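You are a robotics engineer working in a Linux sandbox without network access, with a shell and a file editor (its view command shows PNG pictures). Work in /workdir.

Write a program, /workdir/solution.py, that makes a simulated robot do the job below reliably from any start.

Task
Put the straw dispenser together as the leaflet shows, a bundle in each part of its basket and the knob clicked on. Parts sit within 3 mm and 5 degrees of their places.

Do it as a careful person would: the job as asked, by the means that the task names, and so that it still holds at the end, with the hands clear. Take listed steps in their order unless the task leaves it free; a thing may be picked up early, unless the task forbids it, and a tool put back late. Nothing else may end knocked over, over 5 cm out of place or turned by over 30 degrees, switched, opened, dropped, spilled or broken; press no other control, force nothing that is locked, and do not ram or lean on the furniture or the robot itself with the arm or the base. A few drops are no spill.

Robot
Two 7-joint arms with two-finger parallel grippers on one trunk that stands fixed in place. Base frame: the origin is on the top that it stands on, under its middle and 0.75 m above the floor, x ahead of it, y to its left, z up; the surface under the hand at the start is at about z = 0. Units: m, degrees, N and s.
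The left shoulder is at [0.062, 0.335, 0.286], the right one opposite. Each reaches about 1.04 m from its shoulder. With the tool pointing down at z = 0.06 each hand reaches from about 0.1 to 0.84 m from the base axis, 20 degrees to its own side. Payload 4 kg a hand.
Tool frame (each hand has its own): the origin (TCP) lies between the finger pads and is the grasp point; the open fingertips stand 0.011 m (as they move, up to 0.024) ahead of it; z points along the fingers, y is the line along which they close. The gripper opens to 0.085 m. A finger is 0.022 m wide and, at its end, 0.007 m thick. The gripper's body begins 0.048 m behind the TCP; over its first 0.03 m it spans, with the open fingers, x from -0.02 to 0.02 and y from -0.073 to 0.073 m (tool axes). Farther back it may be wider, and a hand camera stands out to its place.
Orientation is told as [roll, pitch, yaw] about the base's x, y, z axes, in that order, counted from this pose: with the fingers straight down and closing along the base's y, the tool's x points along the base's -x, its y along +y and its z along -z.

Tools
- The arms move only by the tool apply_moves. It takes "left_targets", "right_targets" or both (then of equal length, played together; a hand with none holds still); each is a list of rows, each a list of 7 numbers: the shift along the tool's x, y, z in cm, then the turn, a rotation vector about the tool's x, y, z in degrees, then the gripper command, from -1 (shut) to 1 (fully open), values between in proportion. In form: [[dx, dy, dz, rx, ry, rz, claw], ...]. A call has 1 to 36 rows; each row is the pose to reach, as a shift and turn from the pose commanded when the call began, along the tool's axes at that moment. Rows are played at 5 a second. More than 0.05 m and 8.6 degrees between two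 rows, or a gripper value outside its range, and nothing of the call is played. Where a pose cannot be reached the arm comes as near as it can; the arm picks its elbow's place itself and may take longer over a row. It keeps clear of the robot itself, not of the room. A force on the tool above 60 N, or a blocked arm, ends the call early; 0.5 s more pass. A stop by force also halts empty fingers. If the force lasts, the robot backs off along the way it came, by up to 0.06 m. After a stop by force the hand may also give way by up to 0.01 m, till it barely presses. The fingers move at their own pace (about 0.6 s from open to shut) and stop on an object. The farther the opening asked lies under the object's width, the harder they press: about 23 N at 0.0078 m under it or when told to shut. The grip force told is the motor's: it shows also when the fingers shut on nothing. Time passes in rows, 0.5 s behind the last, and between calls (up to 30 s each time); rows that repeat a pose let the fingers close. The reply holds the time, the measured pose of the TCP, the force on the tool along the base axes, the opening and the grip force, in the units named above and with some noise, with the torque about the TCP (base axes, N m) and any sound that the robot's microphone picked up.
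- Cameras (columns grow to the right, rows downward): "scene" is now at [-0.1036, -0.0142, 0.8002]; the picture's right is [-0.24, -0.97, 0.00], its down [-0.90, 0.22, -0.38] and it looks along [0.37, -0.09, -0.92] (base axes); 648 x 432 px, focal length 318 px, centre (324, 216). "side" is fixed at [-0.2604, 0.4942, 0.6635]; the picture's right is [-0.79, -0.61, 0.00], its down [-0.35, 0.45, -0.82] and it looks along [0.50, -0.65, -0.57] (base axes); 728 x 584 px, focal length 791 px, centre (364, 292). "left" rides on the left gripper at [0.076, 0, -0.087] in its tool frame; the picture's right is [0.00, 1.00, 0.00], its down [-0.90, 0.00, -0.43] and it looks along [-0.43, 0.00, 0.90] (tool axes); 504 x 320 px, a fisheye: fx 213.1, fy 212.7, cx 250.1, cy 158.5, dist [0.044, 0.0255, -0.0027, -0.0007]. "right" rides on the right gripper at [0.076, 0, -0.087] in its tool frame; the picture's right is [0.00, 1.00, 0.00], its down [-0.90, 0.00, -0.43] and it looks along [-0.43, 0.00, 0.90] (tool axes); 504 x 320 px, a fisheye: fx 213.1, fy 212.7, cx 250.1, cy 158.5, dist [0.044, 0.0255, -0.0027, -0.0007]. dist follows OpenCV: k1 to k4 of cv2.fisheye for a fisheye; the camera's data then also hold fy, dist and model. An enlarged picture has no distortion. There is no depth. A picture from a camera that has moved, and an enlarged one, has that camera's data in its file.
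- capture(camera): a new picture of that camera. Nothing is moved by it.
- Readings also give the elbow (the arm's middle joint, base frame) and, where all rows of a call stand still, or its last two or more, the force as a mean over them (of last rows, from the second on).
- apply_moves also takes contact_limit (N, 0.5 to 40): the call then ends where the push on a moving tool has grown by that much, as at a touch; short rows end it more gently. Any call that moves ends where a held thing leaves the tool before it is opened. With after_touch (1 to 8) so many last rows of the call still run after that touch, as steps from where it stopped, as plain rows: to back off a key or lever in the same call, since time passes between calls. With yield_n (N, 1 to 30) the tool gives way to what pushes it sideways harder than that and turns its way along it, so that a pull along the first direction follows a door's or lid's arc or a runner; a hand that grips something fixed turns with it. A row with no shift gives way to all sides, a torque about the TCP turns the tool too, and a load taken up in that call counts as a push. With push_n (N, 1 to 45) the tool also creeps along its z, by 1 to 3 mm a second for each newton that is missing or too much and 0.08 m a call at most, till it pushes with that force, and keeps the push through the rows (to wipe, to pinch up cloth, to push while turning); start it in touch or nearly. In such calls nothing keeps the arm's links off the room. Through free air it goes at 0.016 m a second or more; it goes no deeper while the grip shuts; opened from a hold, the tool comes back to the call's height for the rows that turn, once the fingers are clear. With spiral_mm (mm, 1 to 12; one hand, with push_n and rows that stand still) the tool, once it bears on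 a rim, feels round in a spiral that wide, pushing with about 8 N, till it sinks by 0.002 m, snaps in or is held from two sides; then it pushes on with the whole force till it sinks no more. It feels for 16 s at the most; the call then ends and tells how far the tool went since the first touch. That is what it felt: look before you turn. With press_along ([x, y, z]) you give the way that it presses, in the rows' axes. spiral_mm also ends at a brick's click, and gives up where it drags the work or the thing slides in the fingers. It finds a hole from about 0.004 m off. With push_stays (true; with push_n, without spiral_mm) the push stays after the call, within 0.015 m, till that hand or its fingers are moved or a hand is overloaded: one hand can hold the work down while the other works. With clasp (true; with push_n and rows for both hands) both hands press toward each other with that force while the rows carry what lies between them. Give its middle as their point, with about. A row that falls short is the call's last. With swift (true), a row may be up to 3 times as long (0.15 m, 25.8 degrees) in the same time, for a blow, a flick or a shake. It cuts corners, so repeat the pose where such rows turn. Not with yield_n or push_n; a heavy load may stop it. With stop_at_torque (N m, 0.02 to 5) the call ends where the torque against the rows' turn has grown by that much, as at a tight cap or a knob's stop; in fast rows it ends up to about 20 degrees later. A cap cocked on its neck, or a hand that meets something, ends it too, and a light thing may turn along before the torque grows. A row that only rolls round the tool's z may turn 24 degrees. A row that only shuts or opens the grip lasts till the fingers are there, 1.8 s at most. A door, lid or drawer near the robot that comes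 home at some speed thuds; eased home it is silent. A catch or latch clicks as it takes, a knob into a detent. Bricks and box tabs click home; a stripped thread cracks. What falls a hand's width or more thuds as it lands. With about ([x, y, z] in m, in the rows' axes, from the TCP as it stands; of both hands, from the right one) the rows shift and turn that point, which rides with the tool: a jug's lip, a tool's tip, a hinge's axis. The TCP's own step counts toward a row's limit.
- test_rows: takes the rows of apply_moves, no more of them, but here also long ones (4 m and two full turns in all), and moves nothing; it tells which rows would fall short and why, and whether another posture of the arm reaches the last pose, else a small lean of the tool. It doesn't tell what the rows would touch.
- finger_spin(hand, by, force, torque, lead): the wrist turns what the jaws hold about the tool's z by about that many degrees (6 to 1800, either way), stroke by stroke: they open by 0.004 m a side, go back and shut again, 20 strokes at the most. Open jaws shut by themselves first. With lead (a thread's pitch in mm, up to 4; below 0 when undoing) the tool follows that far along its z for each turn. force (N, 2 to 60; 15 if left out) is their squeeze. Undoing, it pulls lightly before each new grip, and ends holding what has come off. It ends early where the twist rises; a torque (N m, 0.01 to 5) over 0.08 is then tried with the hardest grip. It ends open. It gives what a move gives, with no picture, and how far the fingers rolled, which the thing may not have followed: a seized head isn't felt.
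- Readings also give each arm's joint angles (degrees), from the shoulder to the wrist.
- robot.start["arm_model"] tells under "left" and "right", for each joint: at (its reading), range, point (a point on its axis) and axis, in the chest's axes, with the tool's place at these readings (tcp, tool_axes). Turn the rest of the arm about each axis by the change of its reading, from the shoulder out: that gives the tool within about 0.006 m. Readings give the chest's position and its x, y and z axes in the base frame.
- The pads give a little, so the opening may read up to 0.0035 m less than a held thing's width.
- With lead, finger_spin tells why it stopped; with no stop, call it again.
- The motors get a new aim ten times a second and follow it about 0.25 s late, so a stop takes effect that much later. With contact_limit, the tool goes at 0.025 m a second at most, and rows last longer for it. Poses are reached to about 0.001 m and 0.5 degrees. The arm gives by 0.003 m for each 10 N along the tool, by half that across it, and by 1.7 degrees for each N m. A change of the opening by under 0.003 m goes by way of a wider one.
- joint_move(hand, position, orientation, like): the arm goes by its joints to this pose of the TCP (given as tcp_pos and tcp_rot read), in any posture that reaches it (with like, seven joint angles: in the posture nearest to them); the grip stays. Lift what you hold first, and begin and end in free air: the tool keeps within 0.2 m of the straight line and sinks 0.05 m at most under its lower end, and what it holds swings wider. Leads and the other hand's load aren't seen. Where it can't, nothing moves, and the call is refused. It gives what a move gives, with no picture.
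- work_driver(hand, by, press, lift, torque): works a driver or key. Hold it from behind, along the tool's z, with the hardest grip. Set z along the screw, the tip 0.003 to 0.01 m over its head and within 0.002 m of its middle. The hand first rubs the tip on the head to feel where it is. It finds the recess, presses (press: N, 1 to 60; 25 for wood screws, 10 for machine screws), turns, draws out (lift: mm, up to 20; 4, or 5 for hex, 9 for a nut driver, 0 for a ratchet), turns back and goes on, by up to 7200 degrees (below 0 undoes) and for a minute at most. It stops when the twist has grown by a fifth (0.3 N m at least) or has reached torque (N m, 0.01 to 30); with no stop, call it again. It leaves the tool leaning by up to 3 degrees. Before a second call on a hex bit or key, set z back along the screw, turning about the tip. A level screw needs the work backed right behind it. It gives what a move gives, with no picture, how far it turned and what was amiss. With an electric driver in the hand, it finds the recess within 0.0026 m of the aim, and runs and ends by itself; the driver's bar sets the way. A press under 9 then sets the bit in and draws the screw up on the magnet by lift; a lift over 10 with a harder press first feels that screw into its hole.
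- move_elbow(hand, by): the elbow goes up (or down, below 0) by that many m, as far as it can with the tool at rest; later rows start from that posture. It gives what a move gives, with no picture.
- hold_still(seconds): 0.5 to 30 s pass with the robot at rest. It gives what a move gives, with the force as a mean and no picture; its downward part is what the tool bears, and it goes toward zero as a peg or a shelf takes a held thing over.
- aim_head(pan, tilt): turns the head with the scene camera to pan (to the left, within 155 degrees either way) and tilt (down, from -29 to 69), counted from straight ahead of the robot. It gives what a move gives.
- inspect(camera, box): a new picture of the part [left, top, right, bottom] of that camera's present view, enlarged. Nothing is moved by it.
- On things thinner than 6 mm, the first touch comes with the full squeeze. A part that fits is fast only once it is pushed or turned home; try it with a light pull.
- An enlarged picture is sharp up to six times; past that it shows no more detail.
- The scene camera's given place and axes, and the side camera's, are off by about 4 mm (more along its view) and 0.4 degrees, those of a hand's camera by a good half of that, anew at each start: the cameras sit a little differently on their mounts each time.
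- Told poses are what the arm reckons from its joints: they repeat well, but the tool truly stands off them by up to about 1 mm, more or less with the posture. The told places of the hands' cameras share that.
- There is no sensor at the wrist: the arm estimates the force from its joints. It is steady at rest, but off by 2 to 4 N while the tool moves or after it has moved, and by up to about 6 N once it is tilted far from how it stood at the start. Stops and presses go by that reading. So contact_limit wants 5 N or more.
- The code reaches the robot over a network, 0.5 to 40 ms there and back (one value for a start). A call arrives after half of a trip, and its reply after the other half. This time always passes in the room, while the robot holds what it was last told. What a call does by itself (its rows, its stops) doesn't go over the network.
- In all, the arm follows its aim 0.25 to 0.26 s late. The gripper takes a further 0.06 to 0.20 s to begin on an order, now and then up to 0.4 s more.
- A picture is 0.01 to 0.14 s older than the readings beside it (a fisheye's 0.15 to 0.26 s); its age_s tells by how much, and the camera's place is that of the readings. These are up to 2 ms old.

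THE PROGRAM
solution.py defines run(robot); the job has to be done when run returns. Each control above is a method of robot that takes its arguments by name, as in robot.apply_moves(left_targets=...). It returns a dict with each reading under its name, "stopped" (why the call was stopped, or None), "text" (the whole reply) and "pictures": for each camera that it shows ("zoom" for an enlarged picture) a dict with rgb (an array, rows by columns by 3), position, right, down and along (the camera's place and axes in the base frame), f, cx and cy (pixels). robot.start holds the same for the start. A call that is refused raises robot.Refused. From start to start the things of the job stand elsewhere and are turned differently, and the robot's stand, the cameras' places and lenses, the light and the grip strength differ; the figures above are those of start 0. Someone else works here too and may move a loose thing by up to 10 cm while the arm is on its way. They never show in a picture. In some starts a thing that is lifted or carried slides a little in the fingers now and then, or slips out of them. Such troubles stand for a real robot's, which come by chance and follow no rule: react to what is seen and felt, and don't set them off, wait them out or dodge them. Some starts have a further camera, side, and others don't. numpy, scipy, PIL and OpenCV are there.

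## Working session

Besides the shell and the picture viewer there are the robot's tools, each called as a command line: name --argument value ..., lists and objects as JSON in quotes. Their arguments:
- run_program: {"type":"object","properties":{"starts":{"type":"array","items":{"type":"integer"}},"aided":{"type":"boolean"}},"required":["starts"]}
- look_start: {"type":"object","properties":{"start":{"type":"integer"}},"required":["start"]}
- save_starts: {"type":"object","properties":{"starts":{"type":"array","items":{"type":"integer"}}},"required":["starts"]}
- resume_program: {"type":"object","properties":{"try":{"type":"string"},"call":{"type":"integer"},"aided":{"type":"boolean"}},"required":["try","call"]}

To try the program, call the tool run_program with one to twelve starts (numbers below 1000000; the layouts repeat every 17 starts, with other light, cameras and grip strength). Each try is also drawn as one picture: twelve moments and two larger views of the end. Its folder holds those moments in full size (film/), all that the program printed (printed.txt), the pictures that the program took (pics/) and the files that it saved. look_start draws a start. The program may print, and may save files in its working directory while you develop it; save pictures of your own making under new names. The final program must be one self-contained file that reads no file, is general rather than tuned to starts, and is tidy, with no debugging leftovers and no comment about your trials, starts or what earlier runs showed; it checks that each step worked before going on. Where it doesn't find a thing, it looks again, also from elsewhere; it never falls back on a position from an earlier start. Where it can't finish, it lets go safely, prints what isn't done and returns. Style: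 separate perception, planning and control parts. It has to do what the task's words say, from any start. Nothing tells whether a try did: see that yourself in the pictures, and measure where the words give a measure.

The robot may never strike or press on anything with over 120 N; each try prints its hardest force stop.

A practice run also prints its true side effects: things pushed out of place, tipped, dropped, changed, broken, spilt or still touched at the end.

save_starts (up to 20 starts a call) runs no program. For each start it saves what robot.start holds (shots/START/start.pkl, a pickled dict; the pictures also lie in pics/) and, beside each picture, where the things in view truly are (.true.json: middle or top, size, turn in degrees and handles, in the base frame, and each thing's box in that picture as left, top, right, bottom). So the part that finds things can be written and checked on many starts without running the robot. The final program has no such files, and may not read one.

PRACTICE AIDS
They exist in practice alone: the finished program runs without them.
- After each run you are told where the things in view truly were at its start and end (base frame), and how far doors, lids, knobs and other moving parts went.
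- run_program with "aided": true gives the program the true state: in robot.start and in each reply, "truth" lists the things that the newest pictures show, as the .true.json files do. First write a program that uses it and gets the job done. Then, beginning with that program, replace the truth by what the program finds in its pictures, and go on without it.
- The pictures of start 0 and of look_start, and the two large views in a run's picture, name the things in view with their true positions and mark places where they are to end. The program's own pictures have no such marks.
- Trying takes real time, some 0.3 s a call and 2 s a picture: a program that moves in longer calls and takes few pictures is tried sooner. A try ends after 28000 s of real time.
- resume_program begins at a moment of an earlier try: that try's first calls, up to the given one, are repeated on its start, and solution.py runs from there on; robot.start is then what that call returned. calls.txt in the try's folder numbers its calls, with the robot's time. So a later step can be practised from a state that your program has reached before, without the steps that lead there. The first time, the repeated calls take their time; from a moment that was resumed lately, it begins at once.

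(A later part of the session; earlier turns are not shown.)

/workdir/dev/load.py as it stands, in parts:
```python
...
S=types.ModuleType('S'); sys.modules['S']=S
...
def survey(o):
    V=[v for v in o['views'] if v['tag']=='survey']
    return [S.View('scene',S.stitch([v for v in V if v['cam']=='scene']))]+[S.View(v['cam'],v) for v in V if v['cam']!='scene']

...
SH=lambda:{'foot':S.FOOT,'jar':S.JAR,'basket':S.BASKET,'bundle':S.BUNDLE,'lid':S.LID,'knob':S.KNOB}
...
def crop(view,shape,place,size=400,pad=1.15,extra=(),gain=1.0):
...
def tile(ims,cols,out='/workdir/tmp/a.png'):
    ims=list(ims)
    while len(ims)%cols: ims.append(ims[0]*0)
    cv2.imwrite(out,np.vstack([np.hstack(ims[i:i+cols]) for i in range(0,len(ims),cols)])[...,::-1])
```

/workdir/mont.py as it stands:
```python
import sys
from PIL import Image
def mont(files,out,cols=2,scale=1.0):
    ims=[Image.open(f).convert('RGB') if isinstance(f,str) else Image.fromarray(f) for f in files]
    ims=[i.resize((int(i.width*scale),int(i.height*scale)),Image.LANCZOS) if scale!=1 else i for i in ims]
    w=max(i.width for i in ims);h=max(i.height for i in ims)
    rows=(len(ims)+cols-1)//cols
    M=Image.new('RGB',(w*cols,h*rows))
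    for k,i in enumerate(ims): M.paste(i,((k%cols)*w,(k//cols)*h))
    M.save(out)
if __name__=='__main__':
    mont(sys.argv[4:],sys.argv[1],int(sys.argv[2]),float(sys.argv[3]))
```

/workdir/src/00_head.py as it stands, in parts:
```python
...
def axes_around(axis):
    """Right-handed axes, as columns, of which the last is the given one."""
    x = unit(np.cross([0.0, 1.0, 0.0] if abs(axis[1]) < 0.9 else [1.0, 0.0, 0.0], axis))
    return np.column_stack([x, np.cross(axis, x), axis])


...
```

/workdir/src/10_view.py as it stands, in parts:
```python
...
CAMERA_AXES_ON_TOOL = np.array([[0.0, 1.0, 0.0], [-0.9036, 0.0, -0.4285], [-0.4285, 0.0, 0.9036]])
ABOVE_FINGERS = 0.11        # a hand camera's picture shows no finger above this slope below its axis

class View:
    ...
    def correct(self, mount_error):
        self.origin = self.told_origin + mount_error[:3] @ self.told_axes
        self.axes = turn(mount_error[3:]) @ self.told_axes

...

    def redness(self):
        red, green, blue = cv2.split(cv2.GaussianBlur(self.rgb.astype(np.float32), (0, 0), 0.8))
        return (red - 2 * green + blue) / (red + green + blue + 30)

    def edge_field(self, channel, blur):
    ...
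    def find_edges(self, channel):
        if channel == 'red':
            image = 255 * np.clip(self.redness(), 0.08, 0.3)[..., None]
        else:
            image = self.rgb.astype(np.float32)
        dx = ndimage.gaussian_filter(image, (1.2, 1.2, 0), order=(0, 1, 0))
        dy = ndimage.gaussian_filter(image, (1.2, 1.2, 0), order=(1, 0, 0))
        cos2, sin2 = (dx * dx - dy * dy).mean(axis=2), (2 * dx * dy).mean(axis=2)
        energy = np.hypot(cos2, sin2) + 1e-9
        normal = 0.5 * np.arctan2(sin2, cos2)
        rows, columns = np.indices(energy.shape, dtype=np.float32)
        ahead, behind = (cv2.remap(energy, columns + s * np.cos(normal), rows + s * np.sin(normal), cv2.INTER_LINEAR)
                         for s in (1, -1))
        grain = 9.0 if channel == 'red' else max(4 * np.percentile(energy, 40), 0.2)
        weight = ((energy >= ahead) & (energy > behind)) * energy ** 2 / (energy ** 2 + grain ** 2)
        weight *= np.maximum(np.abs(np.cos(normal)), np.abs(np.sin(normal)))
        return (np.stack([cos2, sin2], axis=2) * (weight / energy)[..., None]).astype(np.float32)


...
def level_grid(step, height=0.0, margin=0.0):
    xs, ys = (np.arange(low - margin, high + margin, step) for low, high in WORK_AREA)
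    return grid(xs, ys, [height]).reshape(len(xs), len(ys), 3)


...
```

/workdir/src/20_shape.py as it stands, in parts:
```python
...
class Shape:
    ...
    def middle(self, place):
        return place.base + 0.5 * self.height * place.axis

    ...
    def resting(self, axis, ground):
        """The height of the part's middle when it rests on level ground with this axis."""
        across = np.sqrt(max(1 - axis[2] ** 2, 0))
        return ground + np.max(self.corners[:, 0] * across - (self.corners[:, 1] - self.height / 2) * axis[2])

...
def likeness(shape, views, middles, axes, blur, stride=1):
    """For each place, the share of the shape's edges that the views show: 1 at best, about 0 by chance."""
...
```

View /workdir/tmp/a.png

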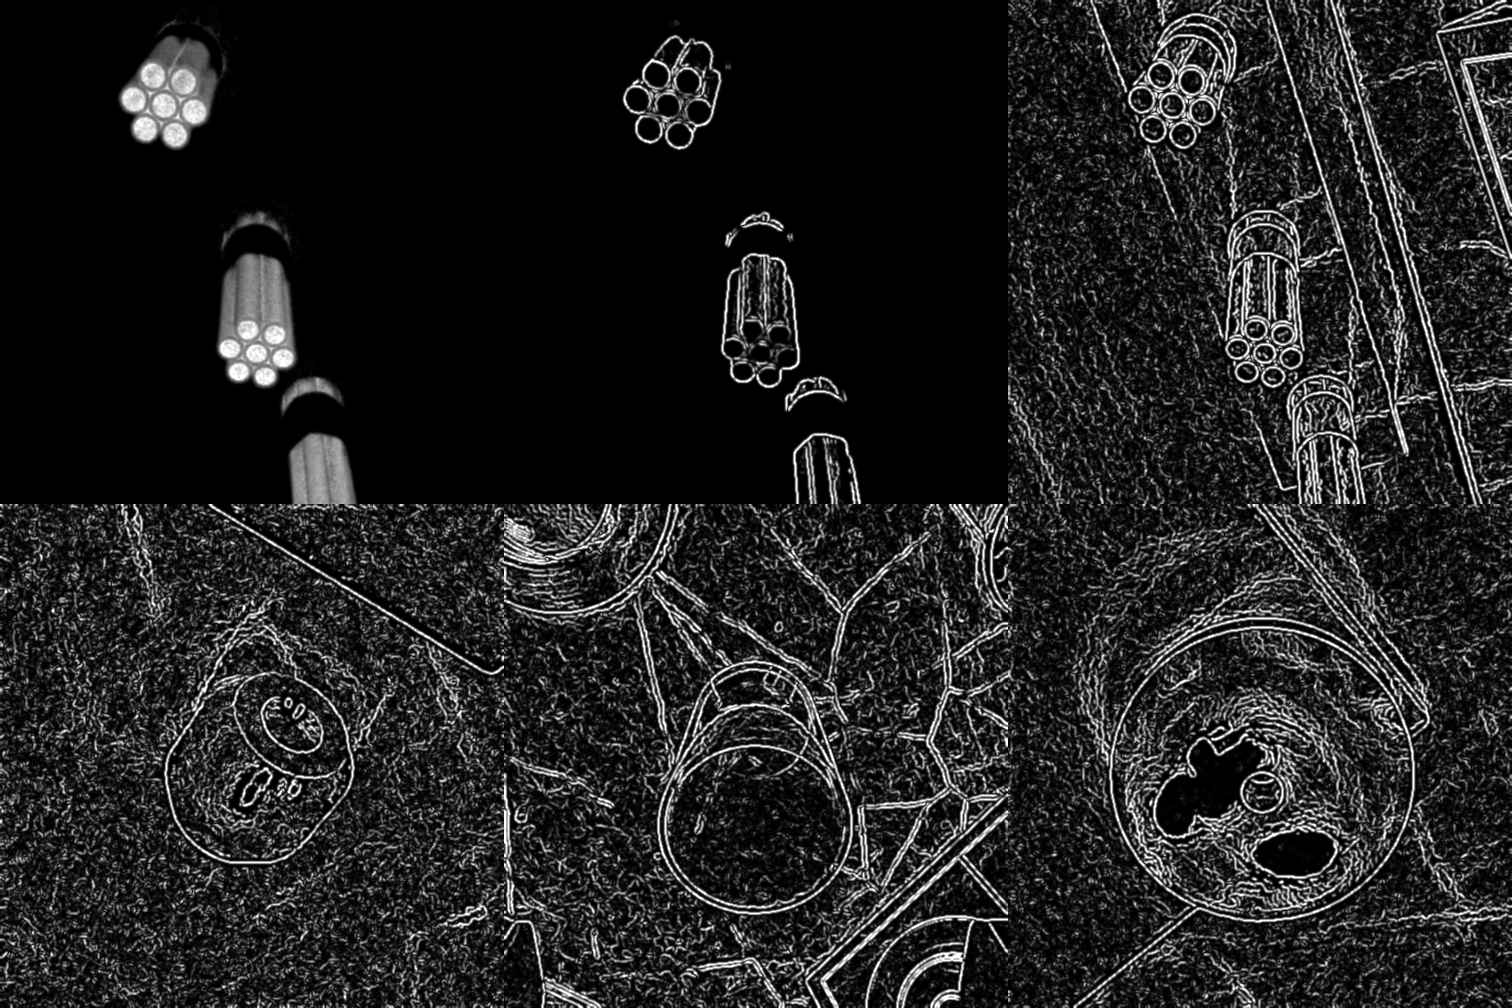

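View /workdir/tmp/b.png

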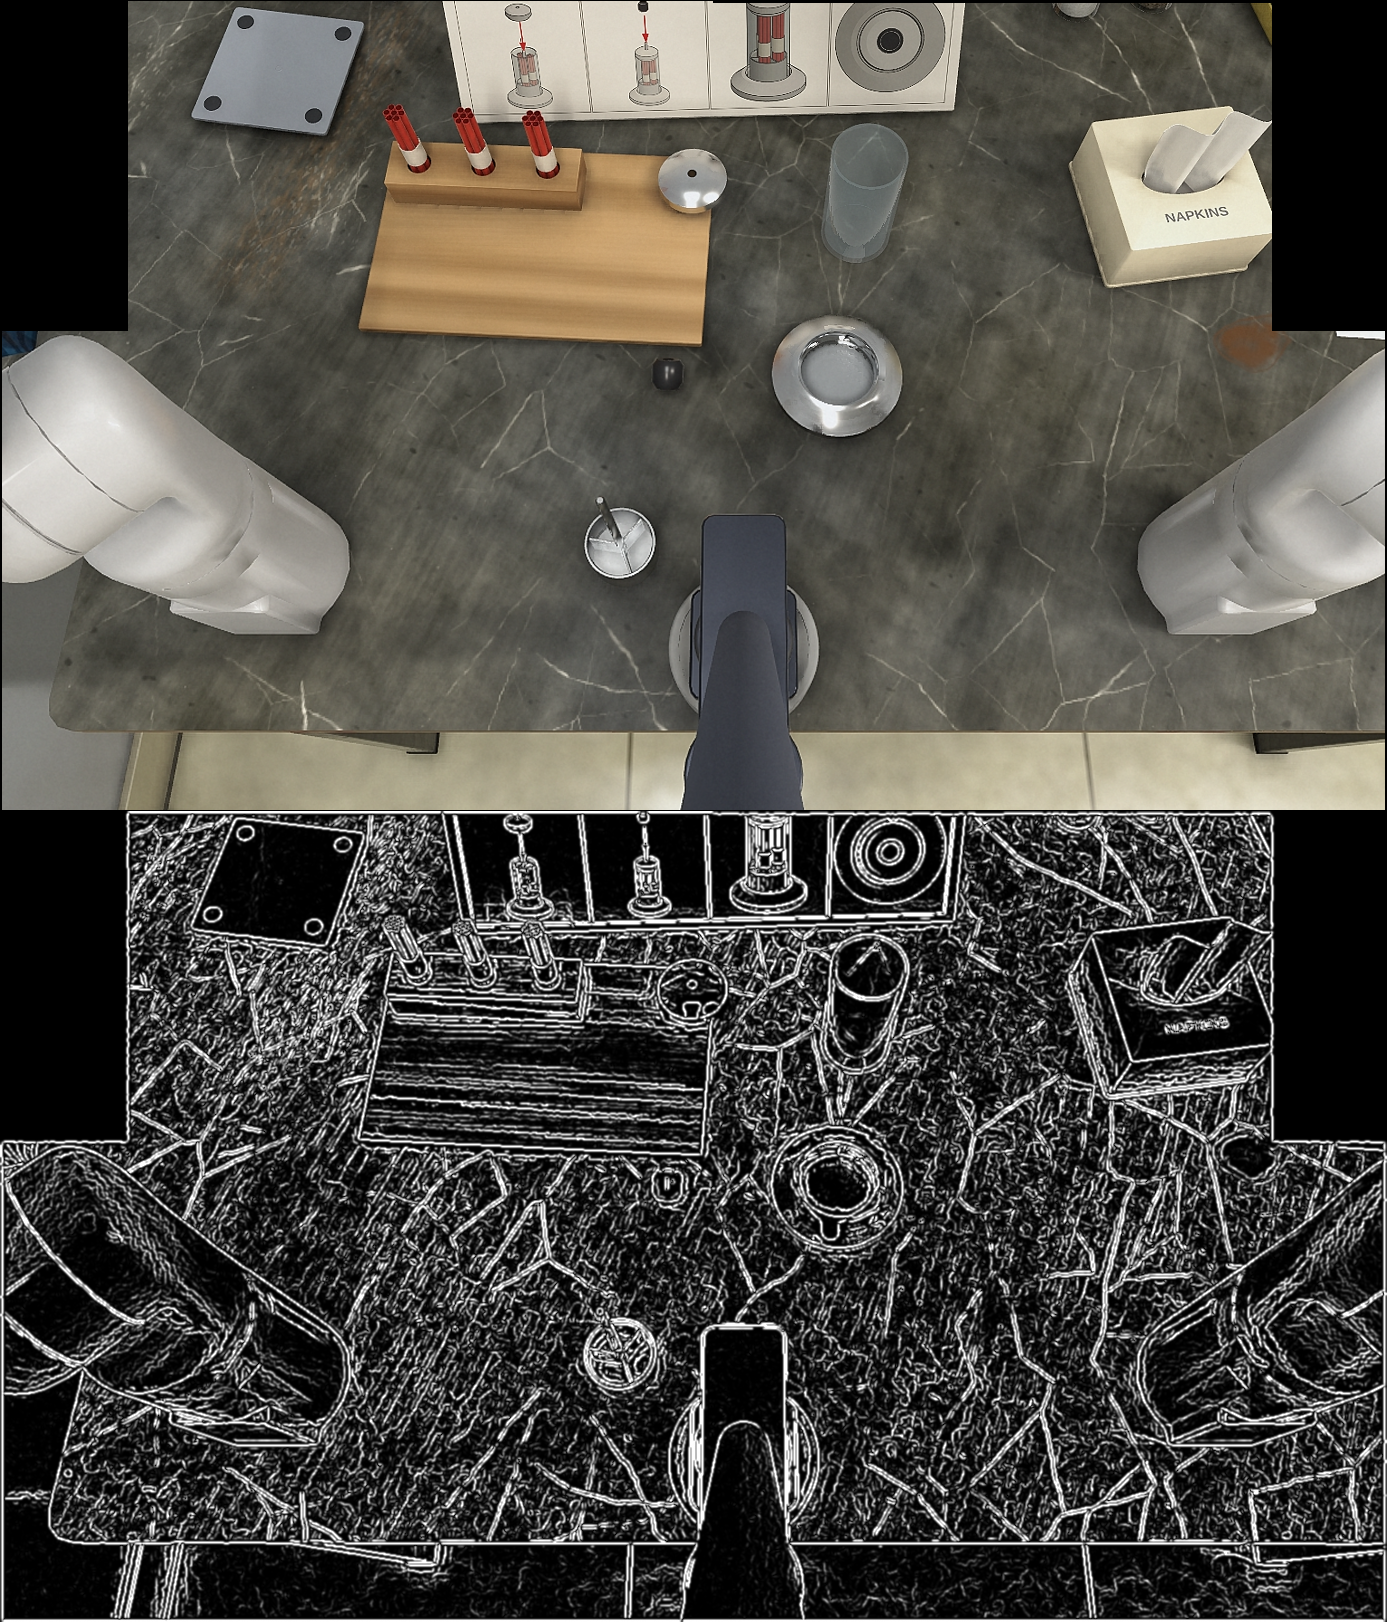

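```bash
cd /workdir; python3 - <<'E'
s=open('/workdir/src/10_view.py').read()
s=s.replace("image = 255 * np.clip(self.redness(), 0.08, 0.3)[..., None]","image = cv2.GaussianBlur(np.float32(255 * self.red()), (0, 0), 1.5)[..., None]")
s=s.replace('''    def redness(self):
        red, green, blue = cv2.split(cv2.GaussianBlur(self.rgb.astype(np.float32), (0, 0), 0.8))
        return (red - 2 * green + blue) / (red + green + blue + 30)
''','''    def red(self):
        red, green, blue = cv2.split(cv2.GaussianBlur(self.rgb.astype(np.float32), (0, 0), 0.8))
        return red - 2 * green + blue > 0.1 * (red + green + blue + 30)
''')
s=s.replace("grain = 9.0 if channel == 'red' else max(4 * np.percentile(energy, 40), 0.2)","grain = 100.0 if channel == 'red' else max(GRAIN * np.percentile(energy[self.rgb.any(axis=2)], 40), 0.2)")
s=s.replace("ABOVE_FINGERS = 0.11","GRAIN = 12\nABOVE_FINGERS = 0.11")
open('/workdir/src/10_view.py','w').write(s)
E
cat > tmp/t.py <<'E'
exec(open('/workdir/dev/load.py').read())
from scipy import ndimage
def dense(sh,view,axes,step,keep):
    cells=S.level_grid(step); best=np.full(cells.shape[:2],-1.); arg=np.zeros(cells.shape[:2],int)
    for k,ax in enumerate(axes):
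        m=cells.reshape(-1,3)+[0,0,sh.resting(ax,0.004)]
        s=S.likeness(sh,[view],m,np.tile(ax,(len(m),1)),step*0.55,4).reshape(best.shape)
        arg[s>best]=k; best=np.maximum(best,s)
    pk=np.argwhere((best==ndimage.maximum_filter(best,5))); pk=pk[np.argsort(-best[tuple(pk.T)])[:keep]]
    return [(S.Place(cells[i,j]+[0,0,sh.resting(axes[arg[i,j]],0.004)]-axes[arg[i,j]]*sh.height/2,axes[arg[i,j]]),best[i,j]) for i,j in pk]
for st in (17,7,12,15):
  o=pickle.load(open(f'runs/011_start{st}/out.pkl','rb')); cal=pickle.load(open(f'tmp/cal{st}.pkl','rb'))
  for G in (4,12,30):
    S.GRAIN=G
    V=survey(o); [v.correct(cal[v.camera]) for v in V]; line=[]
    for n,sh in SH().items():
        T=[t for t in o['truth'] if t['name'].endswith(n)]; t0=time.time()
        C=dense(sh,V[0],[S.UP],0.003,12); t1=time.time()
        R=[S.fit(sh,V,p,np.diag([2e-3,2e-3,3e-3]),S.axes_around(p.axis).T[:2]*3,blur=2.5e-3,finest=0.8e-3,rounds=7) for p,_ in C]
        ok=np.array([min(np.linalg.norm(sh.middle(p)-t['centre']) for t in T)<0.008 for p,_ in R]); s=np.array([r[1] for r in R]); d=np.array([c[1] for c in C])
        line.append('%s%s #%s %.2f/%.2f %.2f/%.2f'%(n[:3],'*' if T[0]['tilt'] else ' ',np.argmax(ok) if ok.any() else '-',d[ok].max(initial=0),d[~ok].max(initial=0),s[ok].max(initial=0),s[~ok].max(initial=0)))
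    print(st,'%2d'%G,' | '.join(line),'%.1f %.1f'%(t1-t0,time.time()-t1),flush=True)
E
time python3 tmp/t.py
```

```text
17  4 foo  #0 0.64/0.50 0.50/0.26 | jar* #- 0.00/0.41 0.00/0.20 | bas  #0 0.73/0.49 0.57/0.29 | bun  #2 0.41/0.43 0.33/0.13 | lid  #0 0.69/0.62 0.57/0.32 | kno  #0 0.73/0.48 0.59/0.26 0.2 1.1
17 12 foo  #0 0.60/0.47 0.48/0.25 | jar* #- 0.00/0.36 0.00/0.17 | bas  #0 0.70/0.47 0.55/0.25 | bun  #2 0.41/0.43 0.33/0.13 | lid  #0 0.67/0.58 0.55/0.33 | kno  #0 0.69/0.47 0.59/0.26 0.1 0.5
17 30 foo  #0 0.56/0.44 0.46/0.22 | jar* #- 0.00/0.30 0.00/0.17 | bas  #0 0.69/0.45 0.52/0.22 | bun  #2 0.41/0.43 0.33/0.13 | lid  #0 0.66/0.52 0.52/0.31 | kno  #0 0.63/0.44 0.58/0.25 0.1 0.5
7  4 foo  #0 0.75/0.52 0.54/0.33 | jar* #- 0.00/0.41 0.00/0.23 | bas  #0 0.75/0.45 0.61/0.32 | bun  #1 0.41/0.42 0.33/0.10 | lid  #0 0.70/0.68 0.68/0.38 | kno* #- 0.00/0.56 0.00/0.30 0.1 0.6
7 12 foo  #0 0.71/0.50 0.52/0.30 | jar* #- 0.00/0.40 0.00/0.20 | bas  #0 0.71/0.44 0.59/0.28 | bun  #1 0.41/0.42 0.33/0.10 | lid  #0 0.68/0.67 0.66/0.36 | kno* #- 0.00/0.51 0.00/0.30 0.1 0.5
7 30 foo  #0 0.66/0.49 0.50/0.25 | jar* #- 0.00/0.38 0.00/0.18 | bas  #0 0.67/0.42 0.57/0.26 | bun  #1 0.41/0.42 0.33/0.10 | lid  #1 0.64/0.67 0.60/0.34 | kno* #- 0.00/0.46 0.00/0.28 0.1 0.5
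12  4 foo  #0 0.80/0.56 0.60/0.31 | jar  #0 0.70/0.38 0.44/0.19 | bas  #0 0.81/0.48 0.51/0.30 | bun  #5 0.37/0.42 0.39/0.19 | lid  #0 0.69/0.67 0.66/0.43 | kno* #0 0.57/0.49 0.39/0.20 0.1 0.5
12 12 foo  #0 0.75/0.54 0.59/0.28 | jar  #0 0.68/0.35 0.37/0.18 | bas  #0 0.77/0.47 0.49/0.29 | bun  #5 0.37/0.42 0.39/0.19 | lid  #0 0.69/0.65 0.65/0.43 | kno* #0 0.49/0.46 0.36/0.27 0.1 0.5
12 30 foo  #0 0.70/0.53 0.56/0.25 | jar  #0 0.56/0.34 0.26/0.17 | bas  #0 0.76/0.43 0.46/0.27 | bun  #5 0.37/0.42 0.39/0.19 | lid  #0 0.70/0.65 0.63/0.41 | kno* #5 0.37/0.42 0.31/0.27 0.1 0.5
15  4 foo  #0 0.81/0.53 0.56/0.29 | jar  #0 0.68/0.42 0.51/0.21 | bas* #0 0.46/0.42 0.44/0.30 | bun  #3 0.40/0.41 0.31/0.12 | lid  #0 0.68/0.66 0.67/0.36 | kno  #0 0.63/0.45 0.58/0.26 0.1 0.5
15 12 foo  #0 0.77/0.49 0.54/0.29 | jar  #0 0.60/0.40 0.41/0.18 | bas* #0 0.47/0.41 0.44/0.27 | bun  #3 0.40/0.41 0.31/0.12 | lid  #0 0.65/0.65 0.66/0.36 | kno  #0 0.59/0.43 0.55/0.24 0.1 0.5
15 30 foo  #0 0.71/0.47 0.51/0.24 | jar  #0 0.47/0.38 0.28/0.16 | bas* #0 0.45/0.40 0.41/0.25 | bun  #3 0.40/0.41 0.31/0.12 | lid  #1 0.61/0.62 0.61/0.35 | kno  #0 0.49/0.44 0.43/0.25 0.1 0.5
real	1m4.317s
user	1m12.483s
sys	0m0.828s
```

```bash
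cd /workdir; sed -i 's/^GRAIN = 12$//; s/max(GRAIN \* np/max(5 * np/' src/10_view.py
cut -c1-150 runs/008_start8/printed.txt | head -40; python3 - <<'E'
import pickle,json,glob,numpy as np
s=pickle.load(open('/workdir/shots/0/start.pkl','rb'))
print(s['arm_model']['left']['range'], s['arm_model']['right']['range'])
for n in range(17):
    T={}
    for f in glob.glob(f'/workdir/shots/{n}/**/*.true.json',recursive=True):
        d=json.load(open(f)); d=d if isinstance(d,list) else d.get('things',d)
        for t in d: T[(t['name'],tuple(t['centre']))]=t
    b=[t for t in T.values() if t['name']=='straw board'][0]; B=np.mean([t['centre'] for t in T.values() if t['name']=='straw bundle'],0)
    l=[t for t in T.values() if 'leaflet' in t['name']][0]
    a=np.radians(b['yaw']); d=B-b['centre']
    print(n,b['centre'],b['yaw'],np.round([d[0]*np.cos(a)+d[1]*np.sin(a),-d[0]*np.sin(a)+d[1]*np.cos(a)],3),l['centre'],l['yaw'],l['size'])
E
```

```text
l [0.3578 0.2652 0.1238] e [-0.2  0.2 -0.2] [ 0.1 -0.  -0.1] F [1.0, 0.9, -0.7] w 0.0348 q37 [-2.6, -13.5] 
l [0.3578 0.2652 0.1239] e [-0.2  0.2 -0.1] [ 0.1 -0.  -0.1] F [1.5, 1.6, -0.6] w 0.0163 q37 [-2.6, -13.5] 
l [ 0.2684 -0.1748  0.1514] e [-0.5  0.2 -0.6] [-0.2  0.   0. ] F [-0.7, -1.3, -0.4] w 0.0163 q37 [-27.5, 11.5] 
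     [('basket', [0.269, -0.188, 0.088], 56.0, 0), ('bundle', [0.269, -0.176, 0.066], 177.0, 0), ('bundle', [0.358, 0.213, 0.059], -90.0, 0), ('bundle
l [0.3573 0.2134 0.1239] e [-0.7  0.4 -0.1] [ 0.   0.  -0.1] F [1.1, 1.1, -1.0] w 0.0352 q37 [-4.9, -24.0] 
l [0.3573 0.2134 0.124 ] e [-0.7  0.4  0. ] [ 0.   0.  -0.1] F [0.8, 0.8, -1.0] w 0.0163 q37 [-4.9, -24.0] 
l [ 0.2557 -0.1932  0.1518] e [-0.6  0.5 -0.2] [ 0.1  0.  -0.1] F [-0.1, 0.4, -0.2] w 0.0163 q37 [-13.2, -102.3] 
     [('basket', [0.269, -0.188, 0.088], 56.0, 0), ('bundle', [0.269, -0.176, 0.066], 177.0, 0), ('bundle', [0.257, -0.193, 0.066], -64.0, 0), ('bundl
l [0.3572 0.1614 0.1234] e [-0.8  0.4 -0.6] [ 0.1 -0.2  0.1] F [-0.1, 0.5, 0.4] w 0.0352 q37 [-8.4, -34.9] 
l [0.3572 0.1614 0.1235] e [-0.8  0.4 -0.5] [ 0.1 -0.2  0.1] F [-0.2, 0.0, -0.1] w 0.0163 q37 [-8.4, -34.9] 
l [ 0.2784 -0.1953  0.1513] e [-0.4 -0.  -0.7] [-0.   0.1  0.2] F [0.6, 1.7, 0.1] w 0.0163 q37 [-21.0, -44.5] 
     [('basket', [0.269, -0.188, 0.088], 56.0, 0), ('bundle', [0.269, -0.176, 0.066], 177.0, 0), ('bundle', [0.257, -0.193, 0.066], -64.0, 0), ('bundl
l [0.2366 0.2666 0.1232] e [-0.4  0.6 69.8] [0.2 0.  0.1] F [-1.2, -1.0, -0.5] w 0.0755 q37 [-35.8, -28.6] ['left hand out of reach, approached as far
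l [0.2373 0.2659 0.1196] e [ 0.3 -0.1 86.2] [0.1 0.  0. ] F [0.5, -0.9, -1.1] w 0.0755 q37 [-53.1, -39.4] ['left hand out of reach, approached as far 
l [0.2372 0.2659 0.1197] e [ 0.2 -0.1 86.3] [0.1 0.  0. ] F [-0.5, -0.2, 0.0] w 0.0 q37 [-52.9, -39.2] 
l [ 0.2678 -0.1879  0.3366] e [-0.2  0.1 86.6] [0.1 0.  0.1] F [0.8, 0.3, 0.5] w 0.0 q37 [-106.0, -41.1] 
l [ 0.2682 -0.1879  0.2165] e [ 0.2  0.1 86.5] [0.2 0.  0.1] F [0.0, 0.3, -0.4] w 0.0 q37 [-106.1, -33.6] 
     [('foot', [0.268, -0.188, 0.011], -93.0, 0), ('jar', [0.269, -0.188, 0.067], -155.0, 0), ('basket', [0.269, -0.188, 0.088], 56.0, 0), ('lid', [0.
     [('foot', [0.268, -0.188, 0.011], -93.0, 0), ('jar', [0.269, -0.188, 0.067], -155.0, 0), ('basket', [0.269, -0.188, 0.088], 56.0, 0), ('lid', [0.
l [ 0.1843 -0.0956  0.1138] e [ 0.3  0.4 86.2] [-0.   0.1  0.1] F [-0.9, -0.6, 1.3] w 0.0455 q37 [-124.4, 56.0] 
l [ 0.1843 -0.0957  0.1138] e [ 0.3  0.3 86.2] [-0.   0.1  0.1] F [-0.8, -0.2, 1.3] w 0.0 q37 [-124.4, 56.0] 
l [ 0.2683 -0.1876  0.3062] e [ 0.3  0.4 86.2] [-0.   0.1  0.1] F [1.2, 0.3, 0.2] w 0.0 q37 [-121.8, 45.6] 
l [ 0.2679 -0.1874  0.3478] e [-0.1  0.6 86.3] [-0.   0.1  0.1] F [0.1, 0.0, 0.1] w 0.0 q37 [-121.1, 43.6] 
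     [('basket', [0.269, -0.188, 0.088], 56.0, 0), ('lid', [0.237, 0.266, 0.019], 155.0, 0), ('knob', [0.184, -0.096, 0.012], -133.0, 0)]
l [ 0.2681 -0.1876  0.409 ] e [ 0.1  0.4 86.2] [-0.   0.1  0.1] F [0.4, -0.2, 1.7] w 0.0 q37 [-122.4, 38.7] 
     [('basket', [0.269, -0.188, 0.088], 56.0, 0), ('lid', [0.237, 0.266, 0.019], 155.0, 0), ('knob', [0.184, -0.096, 0.012], -133.0, 0)]
l [ 0.2673 -0.1863  0.4412] e [-0.7  1.7 57.2] [-0.6 -0.   0.1] F [-0.5, -0.8, 1.1] w 0.0 q37 [-172.3, 26.0] ['left hand out of reach, approached as f
     [('basket', [0.269, -0.188, 0.088], 56.0, 0), ('lid', [0.237, 0.266, 0.019], 155.0, 0), ('knob', [0.184, -0.096, 0.012], -133.0, 0)]
l [ 0.2673 -0.1854  0.445 ] e [-0.7  2.6 28.8] [-0.6 -0.1  0.1] F [0.1, 0.5, 0.8] w 0.0 q37 [-172.3, 25.9] ['left hand out of reach, approached as far
     [('basket', [0.269, -0.188, 0.088], 56.0, 0), ('lid', [0.237, 0.266, 0.019], 155.0, 0), ('knob', [0.184, -0.096, 0.012], -133.0, 0)]
l [ 0.2667 -0.1854  0.4455] e [-1.3  2.6 29.3] [-0.8 -0.4  0.1] F [-0.2, 0.2, -0.2] w 0.0448 q37 [-172.0, 25.9] 
[[-175.0, 175.0], [-126.0, 126.0], [-175.0, 175.0], [2.0, 145.0], [-175.0, 175.0], [-117.0, 117.0], [-175.0, 175.0]] [[-175.0, 175.0], [-126.0, 126.0], [-175.0, 175.0], [2.0, 145.0], [-175.0, 175.0], [-117.0, 117.0], [-175.0, 175.0]]
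0 [0.31, 0.065, 0.02] -90.0 [-0.048  0.048] [0.52, -0.108, 0.133] -87.0 [0.42, 0.193, 0.265]
1 [0.31, 0.065, 0.02] -90.0 [-0.048  0.048] [0.521, -0.13, 0.133] -91.0 [0.42, 0.193, 0.265]
2 [0.31, 0.165, 0.02] -90.0 [-0.048  0.048] [0.577, 0.007, 0.133] -100.0 [0.42, 0.193, 0.265]
3 [0.329, 0.161, 0.02] -90.0 [-0.048  0.049] [0.555, 0.021, 0.133] -90.0 [0.42, 0.193, 0.265]
4 [0.31, 0.141, 0.02] -90.0 [-0.049  0.048] [0.55, 0.0, 0.133] -90.0 [0.42, 0.193, 0.265]
5 [0.26, 0.115, 0.02] -90.0 [-0.048  0.048] [0.491, -0.044, 0.133] -91.0 [0.42, 0.193, 0.265]
6 [0.174, 0.102, 0.02] -90.0 [-0.048  0.048] [0.386, -0.069, 0.133] -89.0 [0.42, 0.193, 0.265]
7 [0.25, 0.125, 0.02] -95.0 [-0.048  0.048] [0.502, -0.024, 0.133] -90.0 [0.42, 0.193, 0.265]
8 [0.31, 0.165, 0.02] -90.0 [-0.048  0.048] [0.534, -0.006, 0.133] -86.0 [0.42, 0.193, 0.265]
9 [0.31, 0.165, 0.02] -90.0 [-0.048  0.048] [0.532, 0.029, 0.133] -86.0 [0.42, 0.193, 0.265]Traceback (most recent call last):
  File "<stdin>", line 9, in <module>
IndexError: list index out of range
```

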